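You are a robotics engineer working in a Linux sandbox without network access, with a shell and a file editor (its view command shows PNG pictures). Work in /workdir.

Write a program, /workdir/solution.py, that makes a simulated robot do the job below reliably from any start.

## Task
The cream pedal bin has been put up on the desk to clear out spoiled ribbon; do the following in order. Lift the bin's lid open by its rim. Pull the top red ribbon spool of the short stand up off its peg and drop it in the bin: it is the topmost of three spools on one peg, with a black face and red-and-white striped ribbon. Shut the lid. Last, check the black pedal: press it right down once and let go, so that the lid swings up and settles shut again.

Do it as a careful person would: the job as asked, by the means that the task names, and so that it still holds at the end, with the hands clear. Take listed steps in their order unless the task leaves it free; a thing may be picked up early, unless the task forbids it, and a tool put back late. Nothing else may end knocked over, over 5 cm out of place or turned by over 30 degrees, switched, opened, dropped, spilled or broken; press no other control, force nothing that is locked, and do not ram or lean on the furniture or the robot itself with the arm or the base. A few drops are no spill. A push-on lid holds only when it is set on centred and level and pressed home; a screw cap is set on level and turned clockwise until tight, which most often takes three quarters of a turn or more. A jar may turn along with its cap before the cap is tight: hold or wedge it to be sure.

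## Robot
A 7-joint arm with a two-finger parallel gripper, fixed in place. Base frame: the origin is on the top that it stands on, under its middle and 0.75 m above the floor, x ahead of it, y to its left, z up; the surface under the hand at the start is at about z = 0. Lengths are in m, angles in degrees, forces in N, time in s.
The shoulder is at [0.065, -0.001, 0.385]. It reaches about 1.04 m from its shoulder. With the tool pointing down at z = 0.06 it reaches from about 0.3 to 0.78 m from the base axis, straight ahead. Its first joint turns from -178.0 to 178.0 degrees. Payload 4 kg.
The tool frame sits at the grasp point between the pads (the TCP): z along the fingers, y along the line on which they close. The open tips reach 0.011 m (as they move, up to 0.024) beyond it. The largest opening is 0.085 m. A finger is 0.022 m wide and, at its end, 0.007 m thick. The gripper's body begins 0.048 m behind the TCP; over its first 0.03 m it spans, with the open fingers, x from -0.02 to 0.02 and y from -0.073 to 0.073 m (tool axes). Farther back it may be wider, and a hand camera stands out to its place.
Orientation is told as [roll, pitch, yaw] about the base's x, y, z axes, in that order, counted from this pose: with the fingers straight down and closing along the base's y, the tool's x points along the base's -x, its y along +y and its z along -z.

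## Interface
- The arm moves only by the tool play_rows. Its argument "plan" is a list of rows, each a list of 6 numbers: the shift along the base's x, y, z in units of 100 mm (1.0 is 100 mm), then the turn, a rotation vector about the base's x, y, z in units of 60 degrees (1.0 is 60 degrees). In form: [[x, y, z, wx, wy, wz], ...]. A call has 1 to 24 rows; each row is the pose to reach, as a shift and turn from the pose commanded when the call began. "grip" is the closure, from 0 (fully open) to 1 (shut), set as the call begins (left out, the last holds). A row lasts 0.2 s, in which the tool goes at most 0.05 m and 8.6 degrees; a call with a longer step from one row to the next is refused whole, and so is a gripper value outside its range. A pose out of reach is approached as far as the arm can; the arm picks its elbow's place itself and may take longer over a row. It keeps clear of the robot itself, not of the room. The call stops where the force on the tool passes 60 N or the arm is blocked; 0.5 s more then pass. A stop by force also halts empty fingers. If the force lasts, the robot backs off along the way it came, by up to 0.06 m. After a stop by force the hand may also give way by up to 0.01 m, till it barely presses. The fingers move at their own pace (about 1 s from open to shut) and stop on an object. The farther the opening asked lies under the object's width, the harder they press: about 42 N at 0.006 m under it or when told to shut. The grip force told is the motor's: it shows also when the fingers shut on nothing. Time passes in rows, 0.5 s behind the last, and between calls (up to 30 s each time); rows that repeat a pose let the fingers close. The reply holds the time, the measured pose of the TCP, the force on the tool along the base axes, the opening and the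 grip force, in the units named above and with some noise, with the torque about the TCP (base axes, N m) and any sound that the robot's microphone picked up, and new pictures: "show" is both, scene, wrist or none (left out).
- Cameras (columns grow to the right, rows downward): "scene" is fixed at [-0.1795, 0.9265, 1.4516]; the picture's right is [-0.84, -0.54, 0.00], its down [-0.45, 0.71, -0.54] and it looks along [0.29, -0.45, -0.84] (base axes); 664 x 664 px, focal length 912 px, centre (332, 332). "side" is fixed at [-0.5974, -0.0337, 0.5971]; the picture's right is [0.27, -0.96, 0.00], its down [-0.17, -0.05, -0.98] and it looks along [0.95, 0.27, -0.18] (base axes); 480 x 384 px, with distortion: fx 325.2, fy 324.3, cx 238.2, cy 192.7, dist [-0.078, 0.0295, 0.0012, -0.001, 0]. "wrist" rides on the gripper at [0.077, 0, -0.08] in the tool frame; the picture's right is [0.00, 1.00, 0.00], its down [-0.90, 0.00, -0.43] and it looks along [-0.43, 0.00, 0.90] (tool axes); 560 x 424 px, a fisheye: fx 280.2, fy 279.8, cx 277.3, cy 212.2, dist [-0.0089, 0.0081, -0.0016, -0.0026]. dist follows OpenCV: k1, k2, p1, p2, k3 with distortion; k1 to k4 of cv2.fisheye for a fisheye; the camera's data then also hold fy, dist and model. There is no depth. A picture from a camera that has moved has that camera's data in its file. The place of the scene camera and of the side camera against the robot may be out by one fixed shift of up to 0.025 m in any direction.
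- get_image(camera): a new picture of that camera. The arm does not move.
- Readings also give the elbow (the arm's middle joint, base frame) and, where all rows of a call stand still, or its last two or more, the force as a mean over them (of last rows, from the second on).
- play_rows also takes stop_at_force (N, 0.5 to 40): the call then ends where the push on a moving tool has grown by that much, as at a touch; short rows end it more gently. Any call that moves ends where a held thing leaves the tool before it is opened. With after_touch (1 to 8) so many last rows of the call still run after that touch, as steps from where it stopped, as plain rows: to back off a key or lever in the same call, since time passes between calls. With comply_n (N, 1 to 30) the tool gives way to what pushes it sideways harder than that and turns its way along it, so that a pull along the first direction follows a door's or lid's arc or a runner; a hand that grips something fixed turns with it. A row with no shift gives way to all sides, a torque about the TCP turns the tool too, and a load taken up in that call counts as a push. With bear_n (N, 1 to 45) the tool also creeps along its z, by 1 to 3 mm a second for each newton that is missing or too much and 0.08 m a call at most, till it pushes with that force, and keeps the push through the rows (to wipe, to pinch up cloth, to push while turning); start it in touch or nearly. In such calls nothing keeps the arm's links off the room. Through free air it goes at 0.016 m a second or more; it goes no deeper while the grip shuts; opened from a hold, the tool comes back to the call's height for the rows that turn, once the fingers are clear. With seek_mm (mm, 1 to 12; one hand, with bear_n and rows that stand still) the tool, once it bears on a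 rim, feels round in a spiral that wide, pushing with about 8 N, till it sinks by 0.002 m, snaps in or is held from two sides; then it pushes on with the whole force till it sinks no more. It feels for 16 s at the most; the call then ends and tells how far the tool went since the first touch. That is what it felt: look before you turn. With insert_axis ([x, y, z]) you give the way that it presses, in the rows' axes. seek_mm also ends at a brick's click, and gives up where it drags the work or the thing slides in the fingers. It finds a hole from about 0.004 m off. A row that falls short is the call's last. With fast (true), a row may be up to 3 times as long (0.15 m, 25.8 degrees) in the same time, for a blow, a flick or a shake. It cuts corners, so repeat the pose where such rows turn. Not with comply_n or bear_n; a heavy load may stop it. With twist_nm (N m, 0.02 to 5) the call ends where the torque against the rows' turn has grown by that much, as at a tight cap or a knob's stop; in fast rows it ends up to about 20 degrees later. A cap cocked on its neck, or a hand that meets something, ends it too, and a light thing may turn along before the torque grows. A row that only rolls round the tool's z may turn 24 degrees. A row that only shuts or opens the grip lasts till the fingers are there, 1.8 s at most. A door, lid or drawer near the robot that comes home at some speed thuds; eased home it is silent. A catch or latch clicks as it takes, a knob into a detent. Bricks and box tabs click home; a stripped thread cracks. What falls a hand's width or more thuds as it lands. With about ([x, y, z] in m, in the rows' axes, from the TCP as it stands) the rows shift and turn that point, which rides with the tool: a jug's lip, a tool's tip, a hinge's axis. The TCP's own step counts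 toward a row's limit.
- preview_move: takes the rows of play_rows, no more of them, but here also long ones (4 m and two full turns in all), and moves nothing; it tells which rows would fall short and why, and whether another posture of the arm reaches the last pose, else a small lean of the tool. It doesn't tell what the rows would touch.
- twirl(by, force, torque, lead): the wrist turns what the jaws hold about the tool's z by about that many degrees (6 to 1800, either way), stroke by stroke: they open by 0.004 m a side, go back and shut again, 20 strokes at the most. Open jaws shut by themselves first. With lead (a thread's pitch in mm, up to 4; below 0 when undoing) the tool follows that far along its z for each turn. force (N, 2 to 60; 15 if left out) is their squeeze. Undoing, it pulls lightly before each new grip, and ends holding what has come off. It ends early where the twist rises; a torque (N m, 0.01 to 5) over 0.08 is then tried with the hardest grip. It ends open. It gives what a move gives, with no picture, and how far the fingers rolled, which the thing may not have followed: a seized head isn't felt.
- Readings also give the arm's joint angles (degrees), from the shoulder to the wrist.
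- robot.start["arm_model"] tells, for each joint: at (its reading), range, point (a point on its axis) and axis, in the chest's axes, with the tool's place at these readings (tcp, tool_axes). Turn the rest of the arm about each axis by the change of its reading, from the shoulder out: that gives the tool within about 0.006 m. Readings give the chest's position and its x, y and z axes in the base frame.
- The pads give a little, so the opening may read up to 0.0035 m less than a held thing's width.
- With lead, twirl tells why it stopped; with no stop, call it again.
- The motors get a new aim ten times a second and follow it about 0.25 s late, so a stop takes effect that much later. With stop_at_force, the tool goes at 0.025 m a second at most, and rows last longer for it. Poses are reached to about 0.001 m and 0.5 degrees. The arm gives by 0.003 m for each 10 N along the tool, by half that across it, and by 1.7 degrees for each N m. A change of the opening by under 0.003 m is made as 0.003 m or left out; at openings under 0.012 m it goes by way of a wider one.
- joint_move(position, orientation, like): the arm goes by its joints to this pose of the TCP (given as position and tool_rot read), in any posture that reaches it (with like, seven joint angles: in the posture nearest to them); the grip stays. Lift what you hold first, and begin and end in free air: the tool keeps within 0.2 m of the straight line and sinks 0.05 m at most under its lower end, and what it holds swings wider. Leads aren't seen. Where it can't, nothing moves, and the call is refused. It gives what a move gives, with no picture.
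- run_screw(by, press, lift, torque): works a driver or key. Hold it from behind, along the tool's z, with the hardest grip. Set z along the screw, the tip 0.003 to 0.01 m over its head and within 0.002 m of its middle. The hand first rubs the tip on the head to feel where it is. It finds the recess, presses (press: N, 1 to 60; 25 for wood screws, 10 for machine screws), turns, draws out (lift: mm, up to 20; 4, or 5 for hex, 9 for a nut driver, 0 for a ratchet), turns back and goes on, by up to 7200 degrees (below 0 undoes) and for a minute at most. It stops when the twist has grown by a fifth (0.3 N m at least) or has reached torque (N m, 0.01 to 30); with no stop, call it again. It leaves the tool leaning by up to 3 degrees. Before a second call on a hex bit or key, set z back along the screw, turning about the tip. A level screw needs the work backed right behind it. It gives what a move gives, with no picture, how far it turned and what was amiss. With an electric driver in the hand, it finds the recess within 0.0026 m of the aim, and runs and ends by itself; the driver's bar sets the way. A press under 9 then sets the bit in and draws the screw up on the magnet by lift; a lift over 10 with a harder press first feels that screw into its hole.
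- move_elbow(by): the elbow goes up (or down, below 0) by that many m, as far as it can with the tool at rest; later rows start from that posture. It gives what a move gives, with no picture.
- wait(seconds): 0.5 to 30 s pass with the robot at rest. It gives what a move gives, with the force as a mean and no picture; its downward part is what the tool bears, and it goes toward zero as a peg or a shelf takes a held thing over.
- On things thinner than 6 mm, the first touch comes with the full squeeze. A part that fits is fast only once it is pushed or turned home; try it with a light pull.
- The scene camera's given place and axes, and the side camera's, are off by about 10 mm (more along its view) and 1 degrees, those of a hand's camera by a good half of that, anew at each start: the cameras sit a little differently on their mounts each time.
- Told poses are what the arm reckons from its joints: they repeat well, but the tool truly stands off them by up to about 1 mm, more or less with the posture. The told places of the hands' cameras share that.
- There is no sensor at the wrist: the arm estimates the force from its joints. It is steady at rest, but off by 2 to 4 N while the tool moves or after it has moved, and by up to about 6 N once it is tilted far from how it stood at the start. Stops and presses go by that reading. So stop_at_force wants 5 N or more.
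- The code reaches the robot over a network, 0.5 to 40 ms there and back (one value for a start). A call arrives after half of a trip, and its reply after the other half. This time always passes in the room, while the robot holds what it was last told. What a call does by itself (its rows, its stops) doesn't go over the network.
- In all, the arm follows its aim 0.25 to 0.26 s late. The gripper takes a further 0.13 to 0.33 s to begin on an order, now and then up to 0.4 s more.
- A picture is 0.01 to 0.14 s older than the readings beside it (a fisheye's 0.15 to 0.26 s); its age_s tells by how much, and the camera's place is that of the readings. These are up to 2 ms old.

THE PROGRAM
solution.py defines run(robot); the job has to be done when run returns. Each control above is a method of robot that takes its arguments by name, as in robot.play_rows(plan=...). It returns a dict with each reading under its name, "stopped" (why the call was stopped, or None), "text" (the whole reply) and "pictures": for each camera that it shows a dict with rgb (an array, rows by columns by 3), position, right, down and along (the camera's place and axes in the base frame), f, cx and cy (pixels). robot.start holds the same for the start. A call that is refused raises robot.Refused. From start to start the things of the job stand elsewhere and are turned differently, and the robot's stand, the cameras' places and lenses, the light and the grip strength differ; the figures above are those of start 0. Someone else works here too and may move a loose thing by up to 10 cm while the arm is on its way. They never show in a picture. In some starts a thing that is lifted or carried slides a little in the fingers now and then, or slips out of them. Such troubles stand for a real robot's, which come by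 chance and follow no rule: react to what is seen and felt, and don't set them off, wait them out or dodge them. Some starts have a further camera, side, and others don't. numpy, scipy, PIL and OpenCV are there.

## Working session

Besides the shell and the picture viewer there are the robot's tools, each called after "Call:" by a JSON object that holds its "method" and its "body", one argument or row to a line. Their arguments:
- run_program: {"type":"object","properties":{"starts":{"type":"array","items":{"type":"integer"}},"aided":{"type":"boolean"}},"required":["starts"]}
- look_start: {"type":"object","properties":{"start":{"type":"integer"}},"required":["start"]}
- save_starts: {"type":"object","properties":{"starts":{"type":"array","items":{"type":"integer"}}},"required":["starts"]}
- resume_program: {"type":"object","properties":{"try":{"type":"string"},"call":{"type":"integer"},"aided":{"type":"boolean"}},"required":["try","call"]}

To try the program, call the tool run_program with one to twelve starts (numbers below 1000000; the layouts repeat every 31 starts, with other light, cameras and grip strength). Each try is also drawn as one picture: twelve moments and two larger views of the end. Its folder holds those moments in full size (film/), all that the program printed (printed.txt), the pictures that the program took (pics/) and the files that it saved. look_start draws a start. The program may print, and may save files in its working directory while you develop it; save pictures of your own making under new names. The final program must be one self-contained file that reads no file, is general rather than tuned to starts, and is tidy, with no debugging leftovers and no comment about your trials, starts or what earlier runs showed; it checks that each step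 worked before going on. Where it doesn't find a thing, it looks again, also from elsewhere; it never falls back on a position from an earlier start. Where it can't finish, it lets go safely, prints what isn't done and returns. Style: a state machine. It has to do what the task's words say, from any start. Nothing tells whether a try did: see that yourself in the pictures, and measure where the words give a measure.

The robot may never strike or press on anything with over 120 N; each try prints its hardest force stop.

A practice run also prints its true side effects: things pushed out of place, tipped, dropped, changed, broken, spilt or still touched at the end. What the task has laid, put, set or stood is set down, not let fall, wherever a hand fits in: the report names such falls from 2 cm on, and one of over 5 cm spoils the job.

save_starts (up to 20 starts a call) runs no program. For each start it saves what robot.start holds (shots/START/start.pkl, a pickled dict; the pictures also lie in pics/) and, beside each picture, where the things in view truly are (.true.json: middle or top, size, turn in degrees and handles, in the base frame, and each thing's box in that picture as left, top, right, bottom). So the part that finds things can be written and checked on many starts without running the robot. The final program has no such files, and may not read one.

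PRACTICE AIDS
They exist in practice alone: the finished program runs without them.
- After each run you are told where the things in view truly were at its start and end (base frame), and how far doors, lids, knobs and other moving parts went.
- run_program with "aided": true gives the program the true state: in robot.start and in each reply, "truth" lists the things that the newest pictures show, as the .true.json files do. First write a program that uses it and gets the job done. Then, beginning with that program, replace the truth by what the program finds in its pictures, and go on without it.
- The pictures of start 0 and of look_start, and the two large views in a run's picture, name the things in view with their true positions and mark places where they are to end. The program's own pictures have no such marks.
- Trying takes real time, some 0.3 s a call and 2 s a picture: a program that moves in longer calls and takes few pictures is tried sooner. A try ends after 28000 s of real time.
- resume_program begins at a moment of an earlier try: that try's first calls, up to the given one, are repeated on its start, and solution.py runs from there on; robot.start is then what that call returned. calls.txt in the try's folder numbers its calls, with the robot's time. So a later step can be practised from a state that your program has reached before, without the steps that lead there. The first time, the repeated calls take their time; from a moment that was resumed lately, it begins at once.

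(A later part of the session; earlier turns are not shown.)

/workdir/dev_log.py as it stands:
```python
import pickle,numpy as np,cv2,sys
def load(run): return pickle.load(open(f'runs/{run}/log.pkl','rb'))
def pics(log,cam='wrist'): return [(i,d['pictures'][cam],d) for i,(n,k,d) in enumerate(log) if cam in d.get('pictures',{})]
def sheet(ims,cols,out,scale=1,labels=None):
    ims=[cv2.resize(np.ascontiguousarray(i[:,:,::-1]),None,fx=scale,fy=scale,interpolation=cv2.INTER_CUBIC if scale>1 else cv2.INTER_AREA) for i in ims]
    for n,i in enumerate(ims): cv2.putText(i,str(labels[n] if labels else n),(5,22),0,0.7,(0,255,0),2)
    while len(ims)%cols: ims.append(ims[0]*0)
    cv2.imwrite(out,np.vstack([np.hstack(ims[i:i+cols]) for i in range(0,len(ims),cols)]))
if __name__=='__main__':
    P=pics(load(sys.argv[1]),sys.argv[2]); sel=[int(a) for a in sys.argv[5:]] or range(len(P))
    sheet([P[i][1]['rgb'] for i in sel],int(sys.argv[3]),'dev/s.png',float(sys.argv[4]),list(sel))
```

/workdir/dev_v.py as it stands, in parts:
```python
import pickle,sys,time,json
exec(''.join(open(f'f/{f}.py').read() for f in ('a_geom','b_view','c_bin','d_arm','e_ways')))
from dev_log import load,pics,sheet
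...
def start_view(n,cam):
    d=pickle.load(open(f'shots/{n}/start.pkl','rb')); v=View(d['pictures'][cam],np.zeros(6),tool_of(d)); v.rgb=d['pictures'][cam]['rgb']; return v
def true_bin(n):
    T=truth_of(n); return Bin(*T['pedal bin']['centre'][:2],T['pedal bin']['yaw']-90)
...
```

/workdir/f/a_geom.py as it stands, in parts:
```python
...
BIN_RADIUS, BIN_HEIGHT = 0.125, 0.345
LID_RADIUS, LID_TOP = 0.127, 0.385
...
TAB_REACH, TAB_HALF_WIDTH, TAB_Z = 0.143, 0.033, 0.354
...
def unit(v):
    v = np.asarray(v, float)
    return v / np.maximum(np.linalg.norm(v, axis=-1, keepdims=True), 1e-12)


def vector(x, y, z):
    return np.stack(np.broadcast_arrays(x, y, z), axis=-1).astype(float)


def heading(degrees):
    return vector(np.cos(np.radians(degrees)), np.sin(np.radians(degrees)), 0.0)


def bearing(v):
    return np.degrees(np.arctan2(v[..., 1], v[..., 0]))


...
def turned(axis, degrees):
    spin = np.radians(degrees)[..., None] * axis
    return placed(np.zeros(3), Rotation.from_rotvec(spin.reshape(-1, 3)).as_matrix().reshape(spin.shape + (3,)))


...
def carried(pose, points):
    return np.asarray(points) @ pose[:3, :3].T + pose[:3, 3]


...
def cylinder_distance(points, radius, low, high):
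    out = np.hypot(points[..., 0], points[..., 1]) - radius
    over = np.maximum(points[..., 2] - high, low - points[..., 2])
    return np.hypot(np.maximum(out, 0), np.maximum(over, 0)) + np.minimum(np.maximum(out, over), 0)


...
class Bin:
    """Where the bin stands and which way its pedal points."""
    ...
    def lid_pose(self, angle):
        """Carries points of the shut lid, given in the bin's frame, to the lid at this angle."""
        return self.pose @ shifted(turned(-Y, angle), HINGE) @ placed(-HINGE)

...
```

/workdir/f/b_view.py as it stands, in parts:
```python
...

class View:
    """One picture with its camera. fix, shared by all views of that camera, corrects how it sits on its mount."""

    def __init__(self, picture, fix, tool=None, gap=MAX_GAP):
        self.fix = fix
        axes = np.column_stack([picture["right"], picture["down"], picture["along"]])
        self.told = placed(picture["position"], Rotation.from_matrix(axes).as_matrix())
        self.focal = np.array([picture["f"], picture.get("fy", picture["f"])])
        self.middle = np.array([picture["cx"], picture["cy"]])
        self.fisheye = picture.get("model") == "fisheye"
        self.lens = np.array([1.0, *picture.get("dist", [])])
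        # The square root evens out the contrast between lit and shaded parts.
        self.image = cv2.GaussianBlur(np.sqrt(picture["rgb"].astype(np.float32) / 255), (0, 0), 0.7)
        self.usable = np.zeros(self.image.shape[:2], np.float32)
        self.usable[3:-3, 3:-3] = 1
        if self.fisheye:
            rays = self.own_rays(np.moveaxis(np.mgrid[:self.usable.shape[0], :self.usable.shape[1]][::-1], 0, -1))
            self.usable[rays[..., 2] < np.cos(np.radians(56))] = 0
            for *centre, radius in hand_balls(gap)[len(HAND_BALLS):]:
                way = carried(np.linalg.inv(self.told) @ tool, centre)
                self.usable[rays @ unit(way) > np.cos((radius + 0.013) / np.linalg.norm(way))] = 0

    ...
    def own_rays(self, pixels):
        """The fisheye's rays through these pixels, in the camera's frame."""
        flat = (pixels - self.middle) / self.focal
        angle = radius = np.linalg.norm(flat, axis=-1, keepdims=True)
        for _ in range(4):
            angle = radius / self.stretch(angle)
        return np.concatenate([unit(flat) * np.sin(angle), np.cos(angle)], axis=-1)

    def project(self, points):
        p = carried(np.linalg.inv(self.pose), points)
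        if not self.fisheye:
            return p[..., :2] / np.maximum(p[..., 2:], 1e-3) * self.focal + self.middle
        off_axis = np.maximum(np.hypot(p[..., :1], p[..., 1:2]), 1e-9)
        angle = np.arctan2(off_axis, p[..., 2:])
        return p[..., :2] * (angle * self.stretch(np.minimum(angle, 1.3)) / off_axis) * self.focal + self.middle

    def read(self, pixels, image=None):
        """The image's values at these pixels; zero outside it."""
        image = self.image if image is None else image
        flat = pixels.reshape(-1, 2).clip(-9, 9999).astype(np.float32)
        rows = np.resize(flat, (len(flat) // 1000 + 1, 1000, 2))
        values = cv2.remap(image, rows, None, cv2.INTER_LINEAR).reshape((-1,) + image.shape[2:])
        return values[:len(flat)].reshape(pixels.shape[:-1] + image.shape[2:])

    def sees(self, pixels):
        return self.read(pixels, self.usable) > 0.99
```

```bash
cd /workdir; cat > f/c_bin.py <<'E'

# ---------------------------------------------------------------- seeing the bin

S = dict(body=0.125, base=0.126, base_z=0.02, ring=0.126, ring_z=0.337, lid=0.127, lid_z=0.347, rim_z=0.356, da=0.025, db=0.018,
         tab=0.144, tab_w=0.035, tab_w0=0.038, tab_z0=0.352, tab_z1=0.356, ped=0.175, ped_w=0.044, ped_z0=0.035, ped_z1=0.044)
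AROUND = heading(np.arange(0, 360, 6.0))


def edge(pose, points, along, out, lighter):
    """Rows of: a point on an edge, the edge's direction, the way across it, and 1 if it gets lighter that way."""
    along, out = (np.broadcast_to(v, points.shape) @ pose[:3, :3].T for v in (along, out))
    return np.column_stack([carried(pose, points), along, out, np.broadcast_to(lighter, len(points))])


def plate_edge(pose, eye, corner, root, low, high):
    """The outline of a dark plate that juts from the bin, from its root at the side to its outer corner and on."""
    corner, root = np.array([*corner, 0.0]), np.array([*root, 0.0])
    share = np.linspace(0.1, 0.7, 6)[:, None]
    points = np.vstack([root + share * (corner - root), corner * (X + share * Y)])
    along = np.repeat([unit(corner - root), -Y], len(share), axis=0)
    out = np.cross(Z, along)
    points, along, out = (np.vstack([v, v * [1, -1, 1]]) for v in (points, along, out))
    eye = carried(np.linalg.inv(pose), eye)
    facing = np.sum((eye - points) * out, axis=1) > 0
    points[:, 2] = np.where(facing == (eye[2] > high), low, high)
    return edge(pose, points, along, out, 1)


def lid_edge(bin_, angle, eye):
    """The lid's outline."""
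    pose = bin_.lid_pose(angle)
    eye = carried(np.linalg.inv(pose), eye)
    t = np.linspace(0, 1.4, 12)
    radius = np.r_[S['lid'], S['lid'] - S['da'] * (1 - np.cos(t))]
    height = np.r_[S['lid_z'], S['rim_z'] + S['db'] * np.sin(t)]
    outermost = np.arctan2(radius - (AROUND @ eye)[:, None], np.abs(eye[2] - height)).argmax(1)
    points = radius[outermost, None] * AROUND + height[outermost, None] * Z
    over_ring = (outermost == 0) & (angle < 3)
    out = np.where((outermost == 0)[:, None], AROUND - Z, AROUND + Z) if eye[2] > BIN_HEIGHT else AROUND
    return edge(pose, points, np.cross(Z, AROUND), -out, over_ring)[4:-3]


def body_edges(bin_, angle, eye):
    """The dark rings and the outline: all that looks the same whichever way the bin is turned."""
    rings = [edge(bin_.pose, radius * AROUND + z * Z, np.cross(Z, AROUND), out * Z, 1)[4:-3]
             for radius, z, out in ((S['base'], 0.0, -1), (S['body'], S['base_z'], 1), (S['ring'], S['ring_z'], -1))]
    eye = carried(np.linalg.inv(bin_.pose), eye)
    spread = np.degrees(np.arccos(min(1.0, S['body'] / np.hypot(*eye[:2]))))
    sides = [edge(bin_.pose, S['body'] * out + vector(0, 0, np.linspace(0.04, 0.32, 14)), Z, out, 0)
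             for out in heading(bearing(eye) + np.array([-spread, spread]))]
    return np.vstack(rings + sides)


def lid_edges(bin_, angle, eye):
    return np.vstack([lid_edge(bin_, angle, eye), tab_edge(bin_, angle, eye)])


def tab_edge(bin_, angle, eye):
    return plate_edge(bin_.lid_pose(angle), eye, (S['tab'], S['tab_w']), (0.123, S['tab_w0']), S['tab_z0'], S['tab_z1'])


def pedal_edge(bin_, angle, eye):
    return plate_edge(bin_.pose, eye, (S['ped'], S['ped_w']), (0.135, S['ped_w']), S['ped_z0'], S['ped_z1'])


def edges_of(parts, bin_, angle, eye):
    return np.vstack([part(bin_, angle, eye) for part in parts])


def in_sight(bin_, angle, view, edges):
    """Tells which edge points are in the picture and not hidden by the bin itself."""
    points = edges[:, :3]
    sight = points + np.geomspace(0.005, 0.4, 24)[:, None, None] * unit(view.eye - points)
    on_lid = carried(np.linalg.inv(bin_.lid_pose(angle)), sight)
    hidden = np.minimum(cylinder_distance(sight - bin_.centre, BIN_RADIUS - 0.0005, 0.0, BIN_HEIGHT - 0.003),
                        cylinder_distance(on_lid, LID_RADIUS - 0.001, BIN_HEIGHT + 0.003, TAB_Z + 0.003)) < 0
    return ~hidden.any(0) & view.sees(view.project(points))


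def edge_normals(view, edges):
    """The pixels of these edge points, and the way across the edge in the picture."""
    pixels, along, out = view.project(edges[:, :3] + 0.001 * np.stack([0 * edges[:, :3], edges[:, 3:6], edges[:, 6:9]]))
    normals = unit(along - pixels)[:, ::-1] * [1, -1]
    return pixels, normals * np.sign(np.sum(normals * (out - pixels), axis=1, keepdims=True))


def contrast(view, pixels, normals, lighter, reach, image=None):
    """How strongly the picture changes across edges at these pixels, in the expected sense where there is one."""
    change = view.read(pixels + reach * normals, image) - view.read(pixels - reach * normals, image)
    return np.where(lighter > 0, change.mean(-1), np.linalg.norm(change, axis=-1) / 2) * view.sees(pixels)


def edge_score(view, edges, shifts=np.zeros(3)):
    """The sum of the edges' contrast, each counted up to 1, for the edges moved by each of the shifts."""
    _, normals = edge_normals(view, edges)
    pixels = view.project(edges[:, :3] + shifts[..., None, :])
    return (contrast(view, pixels, normals, edges[:, 9], 2.5, view.soft) / 0.1).clip(-1, 1).sum(-1)


def seen_edges(parts, bin_, angle, view):
    edges = edges_of(parts, bin_, angle, view.eye)
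    return edges[in_sight(bin_, angle, view, edges)]


def search_place(views, angle, around, reach):
    """The place near around where a bin best fits the pictures, and how well, from 0 to 1."""
    tile = np.arange(-8, 9) * 0.006
    shifts = vector(*np.meshgrid(tile, tile), 0.0).reshape(-1, 3)
    tiles = np.arange(-round(reach / 0.1), round(reach / 0.1) + 1) * 0.1
    parts = [body_edges, lid_edge] if angle < 3 else [body_edges]
    best = (0.0, around)
    for middle in around + vector(*np.meshgrid(tiles, tiles), 0.0).reshape(-1, 3):
        if not 0.3 < np.linalg.norm(middle) < 1.0:
            continue
        bin_, score, count = Bin(*middle[:2], 0.0), 0.0, 40
        for view in views:
            edges = seen_edges(parts, bin_, 0.0, view)
            plain = middle + np.vstack([0.06 * AROUND[::3] + z * Z for z in (0.12, 0.2, 0.27, 0.36)])
            rough = view.read(view.project(plain + shifts[:, None]), view.roughness).mean(-1)
            score, count = score + edge_score(view, edges, shifts) - len(edges) * rough, count + len(edges)
        if np.max(score) / count > best[0]:
            best = np.max(score) / count, middle + shifts[np.argmax(score)]
    return best[1], best[0]


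def search_front(views, angle, centre):
    """The bin at this place, turned so that its tab and pedal best fit the pictures."""
    parts = [tab_edge, pedal_edge] + ([] if angle < 3 else [lid_edge])
    bins = [Bin(*centre[:2], front) for front in np.arange(0, 360, 3.0)]
    scores = [sum(edge_score(view, seen_edges(parts, bin_, angle, view)) for view in views) for bin_ in bins]
    search_front.scores = scores
    return bins[int(np.argmax(scores))]


def nearest_edges(view, edges, window):
    """For each edge point: the pixel of the edge found within window, the way across it, and its weight."""
    pixels, normals = edge_normals(view, edges)
    offsets = np.arange(-window, window + 0.1, 0.5)
    strength = contrast(view, pixels + offsets[:, None, None] * normals, normals, edges[:, 9], 1.0)
    peak = (strength * (1 - 0.5 * (offsets[:, None] / window) ** 2)).argmax(0)
    inside = (peak > 0) & (peak < len(offsets) - 1)
    before, at, after = strength[peak.clip(1, len(offsets) - 2) + np.arange(-1, 2)[:, None], np.arange(len(edges))]
    offset = offsets[peak] + (0.25 * (after - before) / np.maximum(2 * at - before - after, 1e-4)).clip(-0.5, 0.5)
    return pixels + offset[:, None] * normals, normals, inside * (at / 0.08 - 0.1).clip(0, 1)


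def fit_bin(views, bin_, angle, parts, fix=None, doubt=None, also=lambda: [], windows=(12, 6, 3, 2)):
    """Fits the bin to the edges in the pictures, and with it a camera's fix, if given, within its doubt.

    also() gives further misfits, in pixels, that depend on the fix. Returns the bin and the share of edges found.
    """
    fix, doubt = (np.zeros(0), np.ones(0)) if fix is None else (fix, doubt)
    numbers = np.r_[bin_.centre[:2], bin_.front, fix]

    def misfit(trial):
        fix[:] = trial[3:]
        moved, errors = Bin(*trial[:3]), []
        for view, (seen, pixels, normals, weights) in zip(views, found):
            off = view.project(edges_of(parts, moved, angle, view.eye)[seen, :3]) - pixels
            errors.append(weights * np.sum(off * normals, axis=1))
        return np.concatenate([*errors, also(), fix / doubt, (trial[:3] - numbers[:3]) / [0.1, 0.1, 30]])

    for window in windows:
        found = []
        for view in views:
            edges = edges_of(parts, bin_, angle, view.eye)
            seen = in_sight(bin_, angle, view, edges)
            found.append((seen, *nearest_edges(view, edges[seen], window)))
        numbers = least_squares(misfit, numbers, loss="cauchy", f_scale=window / 4, max_nfev=6,
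                                x_scale=np.r_[0.01, 0.01, 3, doubt]).x
        fix[:] = numbers[3:]
        bin_ = Bin(*numbers[:3])
    weights = np.concatenate([each[3] for each in found])
    return bin_, np.sum(weights > 0.2) / (len(weights) + 10)

E
cat > f/c_stereo.py <<'E'

# ---------------------------------------------------------------- the hand's camera against itself

def common_features(views):
    """For pairs of the hand's pictures: the two views and the rays, in their own frames, to features in both."""
    found = []
    for view in views:
        grey = cv2.createCLAHE(2.0, (6, 6)).apply((255 * view.image.mean(-1)).astype(np.uint8))
        spots, looks = cv2.SIFT_create(1200, contrastThreshold=0.015, enable_precise_upscale=True).detectAndCompute(
            grey, view.usable.astype(np.uint8))
        if len(spots) > 1:
            found.append((view, view.own_rays(np.array([spot.pt for spot in spots])), looks))
    pairs = []
    for (a, a_rays, a_looks), (b, b_rays, b_looks) in itertools.combinations(found, 2):
        if 0.03 < np.linalg.norm(a.eye - b.eye) < 0.5:
            matches = [(first.queryIdx, first.trainIdx) for first, second in cv2.BFMatcher().knnMatch(a_looks, b_looks, k=2)
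                       if first.distance < 0.72 * second.distance]
            if len(matches) > 8:
                i, j = np.array(matches[::1 + len(matches) // 60]).T
                pairs.append((a, b, a_rays[i], b_rays[j]))
    return pairs


def ray_misses(pairs):
    """By how many pixels the two rays to each common feature pass each other."""
    misses = [np.zeros(0)]
    for a, b, a_rays, b_rays in pairs:
        a_pose, b_pose = a.pose, b.pose
        base = unit(a_pose[:3, 3] - b_pose[:3, 3])
        a_rays, b_rays = a_rays @ a_pose[:3, :3].T, b_rays @ b_pose[:3, :3].T
        spread = np.sqrt(2 - (a_rays @ base) ** 2 - (b_rays @ base) ** 2)
        misses.append(a.focal[0] * np.sum(np.cross(base, a_rays) * b_rays, axis=1) / spread)
    return np.concatenate(misses)


def calibrate(fix, pairs):
    """Sets the fix of the hand's camera so that the rays to common features meet."""
    def misfit(trial):
        fix[:] = trial
        return np.r_[ray_misses(pairs), fix / WRIST_DOUBT]

    for scale in (4.0, 1.5, 0.5):
        fix[:] = least_squares(misfit, fix.copy(), loss="cauchy", f_scale=scale, x_scale=WRIST_DOUBT, max_nfev=10).x

E
python3 - <<'E'
s=open('/workdir/f/b_view.py').read()
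s=s.replace("        self.usable = np.zeros(","""        self.soft = cv2.GaussianBlur(self.image, (0, 0), 1.5)
        slope = np.linalg.norm(np.gradient(self.soft, axis=(0, 1)), axis=(0, -1))
        self.roughness = (slope / 0.03).clip(0, 1)
        self.usable = np.zeros(""",1)
s=s.replace("(radius + 0.013)","(radius + 0.008)").replace("np.radians(56)","np.radians(57)")
s=s.replace("class View:","""# How far a camera may sit off its told place (m) and axes (radians), along its right, down and view.
WRIST_DOUBT = np.array([0.006] * 3 + [0.01] * 3)
SCENE_DOUBT = np.array([0.015] * 3 + [0.018] * 3)


class View:""")
open('/workdir/f/b_view.py','w').write(s)
s=open('/workdir/dev_v.py').read().replace("'c_bin',","'c_bin','c_stereo',"); open('/workdir/dev_v.py','w').write(s)
E
cat > /tmp/t1.py <<'E'
exec(open('dev_v.py').read())
for n in list(range(34))+[35,36]:
    v=start_view(n,'scene'); B=true_bin(n); t=time.time()
    c,s=search_place([v],0,np.zeros(3),1.0); b,sh=fit_bin([v],Bin(*c[:2],0),0,[body_edges,lid_edge],v.fix,SCENE_DOUBT); b=search_front([v],0,b.centre); sc=np.array(search_front.scores); far=np.abs((np.arange(0,360,3)-b.front+180)%360-180)>20
    print(n,'s%.2f'%s,((c-B.centre)[:2]*1000).round(),'fit',((b.centre-B.centre)[:2]*1000).round(),'%.2f'%sh,'yaw %.0f'%((b.front-B.front+180)%360-180),'%.0f/%.0f'%(sc.max(),sc[far].max()),'%.1fs'%(time.time()-t))
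E
export OMP_NUM_THREADS=1; python3 /tmp/t1.py
```

```text
0 s0.36 [ 9. -6.] fit [ 10. -18.] 0.87 yaw 1 45/8 1.4s
1 s0.22 [  356. -1366.] fit [  357. -1229.] 0.57 yaw 41 21/9 1.7s
2 s0.21 [ 644. -917.] fit [  613. -1038.] 0.51 yaw 55 10/7 1.9s
3 s0.22 [-308. -102.] fit [-309.  -97.] 0.22 yaw 93 5/3 1.3s
4 s0.20 [ -435. -1075.] fit [ -429. -1080.] 0.47 yaw 140 8/7 1.5s
5 s0.29 [ 11. -15.] fit [-14. -14.] 0.85 yaw 1 21/20 1.7s
6 s0.26 [  470. -1102.] fit [  465. -1102.] 0.64 yaw 55 15/9 1.8s
7 s0.18 [ 7. 23.] fit [-7. 20.] 0.78 yaw -2 23/8 1.4s
8 s0.24 [-28.  -7.] fit [-29.  -5.] 0.84 yaw -1 32/10 1.4s
9 s0.21 [ -5. -19.] fit [  4. -19.] 0.81 yaw 2 44/8 1.3s
10 s0.17 [33.  9.] fit [26. -6.] 0.81 yaw 1 40/11 1.4s
11 s0.34 [  9. -12.] fit [2. 1.] 0.85 yaw 1 42/8 1.5s
12 s0.17 [-851. -904.] fit [-843. -915.] 0.27 yaw -80 20/11 1.8s
13 s0.19 [-4.  8.] fit [-16. -15.] 0.75 yaw 0 41/23 1.9s
14 s0.23 [ -593. -1586.] fit [ -590. -1521.] 0.46 yaw -67 14/11 1.5s
15 s0.19 [-935. -579.] fit [-936. -575.] 0.40 yaw 135 12/5 1.3s
16 s0.21 [42. -4.] fit [  9. -18.] 0.83 yaw -10 8/7 1.3s
17 s0.24 [11.  4.] fit [-32. -10.] 0.85 yaw 1 28/25 1.8s
18 s0.28 [  447. -1214.] fit [  511. -1017.] 0.66 yaw 52 13/8 1.7s
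19 s0.24 [-322. -125.] fit [-319. -142.] 0.25 yaw 102 5/4 1.2s
20 s0.25 [-11.  29.] fit [-5. 31.] 0.83 yaw 1 31/23 1.9s
21 s0.21 [9. 7.] fit [-42. -42.] 0.87 yaw -1 27/21 1.9s
22 s0.21 [  444. -1142.] fit [  550. -1265.] 0.56 yaw 69 18/17 1.5s
23 s0.27 [-35.   6.] fit [-18.   3.] 0.81 yaw -2 24/10 1.7s
24 s0.19 [  351. -1214.] fit [  356. -1212.] 0.44 yaw 170 13/6 1.9s
25 s0.27 [-20. -29.] fit [-39. -34.] 0.90 yaw 0 46/22 1.9s
26 s0.28 [  395. -1209.] fit [  397. -1208.] 0.64 yaw 40 15/5 1.9s
27 s0.22 [21. -5.] fit [-21. -15.] 0.79 yaw -1 43/18 1.9s
28 s0.20 [ 594. -296.] fit [ 599. -290.] 0.50 yaw -167 14/10 2.0s
29 s0.21 [  435. -1095.] fit [  450. -1158.] 0.54 yaw -154 12/5 1.5s
30 s0.24 [ 11. -24.] fit [ 1. -8.] 0.86 yaw 1 30/6 1.5s
31 s0.33 [-21. -12.] fit [-30.   0.] 0.90 yaw -2 37/30 1.8s
32 s0.19 [ -186. -1442.] fit [ -190. -1340.] 0.41 yaw -49 12/8 1.5s
33 s0.24 [-16. -17.] fit [-17. -13.] 0.81 yaw -2 24/14 1.8s
35 s0.43 [-29.   1.] fit [-60.  28.] 0.91 yaw 80 29/26 1.9s
36 s0.31 [ 5. 21.] fit [-10.  15.] 0.85 yaw 1 39/10 1.6s
```

```bash
cd /workdir && ls . f runs | head -120 && cat mk.sh && wc -l f/*.py && cat f/a_geom.py f/b_view.py
```

```text
.:
dev
dev_cam.py
dev_crop.py
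dev_fake.py
dev_h.py
dev_k1.py
dev_list.py
dev_log.py
dev_m1.py
dev_m2.py
dev_m3.py
dev_p1.py
dev_p2.py
dev_p3.py
dev_p4.py
dev_q.py
dev_sheet.py
dev_v.py
f
log.pkl
mk.sh
old
pics
runs
shots
solution.py
src
start0

f:
a_geom.py
b_view.py
c_bin.py
c_stereo.py
d_arm.py
e_ways.py
g_drive.py
x_collect.py
z_log.py

runs:
003_start0
004_start0
005_start0
006_start0
007_start0
008_start0
009_start0
010_start0
011_start0
012_start12
012_start16
012_start17
012_start2
012_start3
012_start5
012_start8
012_start9
#!/bin/bash
cd /workdir/f; cat a_geom.py b_view.py c_*.py d_arm.py e_ways.py g_drive.py "$@" > ../solution.py
  144 f/a_geom.py
   71 f/b_view.py
  175 f/c_bin.py
   44 f/c_stereo.py
  270 f/d_arm.py
  196 f/e_ways.py
   77 f/g_drive.py
   18 f/x_collect.py
   12 f/z_log.py
 1007 total
"""Open the pedal bin by its rim, bin the top ribbon spool, shut the lid and try the pedal.

Lengths are in metres, forces in newtons and angles in degrees; only joint angles are in radians.
A pose is a 4 x 4 matrix in the base frame. Most helpers take stacks of poses or points as well.
"""

import itertools

import cv2
import numpy as np
from scipy import ndimage
from scipy.optimize import least_squares
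from scipy.sparse.csgraph import dijkstra
from scipy.spatial.transform import Rotation

# The bin, in its own frame: x towards the pedal, z up from the desk.
BIN_RADIUS, BIN_HEIGHT = 0.125, 0.345
LID_RADIUS, LID_TOP = 0.127, 0.385
HINGE = np.array([-0.126, 0.0, 0.349])
LID_OPEN, LID_BY_PEDAL = 94.0, 68.0
TAB_REACH, TAB_HALF_WIDTH, TAB_Z = 0.143, 0.033, 0.354
PEDAL_NEAR, PEDAL_FAR, PEDAL_HALF_WIDTH, PEDAL_Z = 0.128, 0.174, 0.042, 0.044
PEDAL_TRAVEL = 0.03

# The spool and its stand.
SPOOL_RADIUS, SPOOL_THICKNESS = 0.034, 0.025
SPOOL_TOP, PEG_TOP = 0.084, 0.132

# The robot.
MAX_GAP = 0.085
TIP = 0.024
MAST = np.array([-0.06, 0.172, 0.0])

X, Y, Z = np.eye(3)
TOOL_DOWN = np.diag([-1.0, 1.0, -1.0])


class Setback(Exception):
    """A step did not come off."""


# ---------------------------------------------------------------- geometry

def unit(v):
    v = np.asarray(v, float)
    return v / np.maximum(np.linalg.norm(v, axis=-1, keepdims=True), 1e-12)


def vector(x, y, z):
    return np.stack(np.broadcast_arrays(x, y, z), axis=-1).astype(float)


def heading(degrees):
    return vector(np.cos(np.radians(degrees)), np.sin(np.radians(degrees)), 0.0)


def bearing(v):
    return np.degrees(np.arctan2(v[..., 1], v[..., 0]))


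def leaning(towards, tilt):
    """The unit vector that leans from upright by tilt towards this bearing."""
    tilt = np.radians(tilt)[..., None]
    return np.sin(tilt) * heading(towards) + np.cos(tilt) * Z


def placed(position, axes=np.eye(3)):
    position = np.asarray(position, float)
    pose = np.zeros(np.broadcast_shapes(position.shape[:-1], axes.shape[:-2]) + (4, 4))
    pose[..., :3, :3], pose[..., :3, 3], pose[..., 3, 3] = axes, position, 1.0
    return pose


def turned(axis, degrees):
    spin = np.radians(degrees)[..., None] * axis
    return placed(np.zeros(3), Rotation.from_rotvec(spin.reshape(-1, 3)).as_matrix().reshape(spin.shape + (3,)))


def frame(position, z_axis, x_towards):
    """The pose whose z lies along z_axis and whose x is nearest to x_towards."""
    z = unit(z_axis)
    y = unit(np.cross(z, x_towards))
    return placed(position, np.stack(np.broadcast_arrays(np.cross(y, z), y, z), axis=-1))


def shifted(pose, offset):
    return placed(offset) @ pose


def carried(pose, points):
    return np.asarray(points) @ pose[:3, :3].T + pose[:3, 3]


def spin_between(a, b):
    """The rotation vector, in degrees about the base's axes, that turns pose a into pose b."""
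    return Rotation.from_matrix(b[..., :3, :3] @ np.swapaxes(a[..., :3, :3], -1, -2)).as_rotvec(degrees=True)


def between(a, b, count):
    """count evenly spaced poses after a, the last of them b."""
    spin, shift = spin_between(a, b), b[..., :3, 3] - a[..., :3, 3]
    return [placed(a[..., :3, 3] + share * shift, (turned(spin, share) @ a)[..., :3, :3])
            for share in np.arange(1, count + 1) / count]


def cylinder_distance(points, radius, low, high):
    out = np.hypot(points[..., 0], points[..., 1]) - radius
    over = np.maximum(points[..., 2] - high, low - points[..., 2])
    return np.hypot(np.maximum(out, 0), np.maximum(over, 0)) + np.minimum(np.maximum(out, over), 0)


def box_distance(points, low, high):
    out = np.maximum(np.asarray(low) - points, points - np.asarray(high))
    return np.linalg.norm(np.maximum(out, 0), axis=-1) + np.minimum(out.max(-1), 0)


class Bin:
    """Where the bin stands and which way its pedal points."""

    def __init__(self, x, y, front):
        self.centre = np.array([x, y, 0.0])
        self.front = front
        self.pose = shifted(turned(Z, front), self.centre)

    def lid_pose(self, angle):
        """Carries points of the shut lid, given in the bin's frame, to the lid at this angle."""
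        return self.pose @ shifted(turned(-Y, angle), HINGE) @ placed(-HINGE)

    def body_distance(self, points):
        """Distance to the open-topped body."""
        p = points - self.centre
        wall = np.abs(np.hypot(p[..., 0], p[..., 1]) - (BIN_RADIUS - 0.006)) - 0.006
        wall = np.where(p[..., 2] > BIN_HEIGHT, np.hypot(np.maximum(wall, 0), p[..., 2] - BIN_HEIGHT), wall)
        return np.minimum(wall, cylinder_distance(p, BIN_RADIUS, 0.0, 0.06))

    def lid_distance(self, points, angle, tab=True):
        p = carried(np.linalg.inv(self.lid_pose(angle)), points)
        gap = np.minimum(cylinder_distance(p, LID_RADIUS, BIN_HEIGHT, LID_TOP - 0.02),
                         cylinder_distance(p, LID_RADIUS - 0.02, BIN_HEIGHT, LID_TOP))
        if tab:
            gap = np.minimum(gap, box_distance(p, [0.1, -TAB_HALF_WIDTH, TAB_Z - 0.003],
                                               [TAB_REACH, TAB_HALF_WIDTH, TAB_Z + 0.003]))
        return gap


# ---------------------------------------------------------------- pictures

# How far a camera may sit off its told place (m) and axes (radians), along its right, down and view.
WRIST_DOUBT = np.array([0.006] * 3 + [0.01] * 3)
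SCENE_DOUBT = np.array([0.015] * 3 + [0.018] * 3)


class View:
    """One picture with its camera. fix, shared by all views of that camera, corrects how it sits on its mount."""

    def __init__(self, picture, fix, tool=None, gap=MAX_GAP):
        self.fix = fix
        axes = np.column_stack([picture["right"], picture["down"], picture["along"]])
        self.told = placed(picture["position"], Rotation.from_matrix(axes).as_matrix())
        self.focal = np.array([picture["f"], picture.get("fy", picture["f"])])
        self.middle = np.array([picture["cx"], picture["cy"]])
        self.fisheye = picture.get("model") == "fisheye"
        self.lens = np.array([1.0, *picture.get("dist", [])])
        # The square root evens out the contrast between lit and shaded parts.
        self.image = cv2.GaussianBlur(np.sqrt(picture["rgb"].astype(np.float32) / 255), (0, 0), 0.7)
        self.soft = cv2.GaussianBlur(self.image, (0, 0), 1.5)
        slope = np.linalg.norm(np.gradient(self.soft, axis=(0, 1)), axis=(0, -1))
        self.roughness = (slope / 0.03).clip(0, 1)
        self.usable = np.zeros(self.image.shape[:2], np.float32)
        self.usable[3:-3, 3:-3] = 1
        if self.fisheye:
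            rays = self.own_rays(np.moveaxis(np.mgrid[:self.usable.shape[0], :self.usable.shape[1]][::-1], 0, -1))
            self.usable[rays[..., 2] < np.cos(np.radians(57))] = 0
            for *centre, radius in hand_balls(gap)[len(HAND_BALLS):]:
                way = carried(np.linalg.inv(self.told) @ tool, centre)
                self.usable[rays @ unit(way) > np.cos((radius + 0.008) / np.linalg.norm(way))] = 0

    @property
    def pose(self):
        return self.told @ placed(self.fix[:3], Rotation.from_rotvec(self.fix[3:]).as_matrix())

    @property
    def eye(self):
        return self.pose[:3, 3]

    def stretch(self, angle):
        return np.polynomial.polynomial.polyval(angle ** 2, self.lens)

    def own_rays(self, pixels):
        """The fisheye's rays through these pixels, in the camera's frame."""
        flat = (pixels - self.middle) / self.focal
        angle = radius = np.linalg.norm(flat, axis=-1, keepdims=True)
        for _ in range(4):
            angle = radius / self.stretch(angle)
        return np.concatenate([unit(flat) * np.sin(angle), np.cos(angle)], axis=-1)

    def project(self, points):
        p = carried(np.linalg.inv(self.pose), points)
        if not self.fisheye:
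            return p[..., :2] / np.maximum(p[..., 2:], 1e-3) * self.focal + self.middle
        off_axis = np.maximum(np.hypot(p[..., :1], p[..., 1:2]), 1e-9)
        angle = np.arctan2(off_axis, p[..., 2:])
        return p[..., :2] * (angle * self.stretch(np.minimum(angle, 1.3)) / off_axis) * self.focal + self.middle

    def read(self, pixels, image=None):
        """The image's values at these pixels; zero outside it."""
        image = self.image if image is None else image
        flat = pixels.reshape(-1, 2).clip(-9, 9999).astype(np.float32)
        rows = np.resize(flat, (len(flat) // 1000 + 1, 1000, 2))
        values = cv2.remap(image, rows, None, cv2.INTER_LINEAR).reshape((-1,) + image.shape[2:])
        return values[:len(flat)].reshape(pixels.shape[:-1] + image.shape[2:])

    def sees(self, pixels):
        return self.read(pixels, self.usable) > 0.99
```

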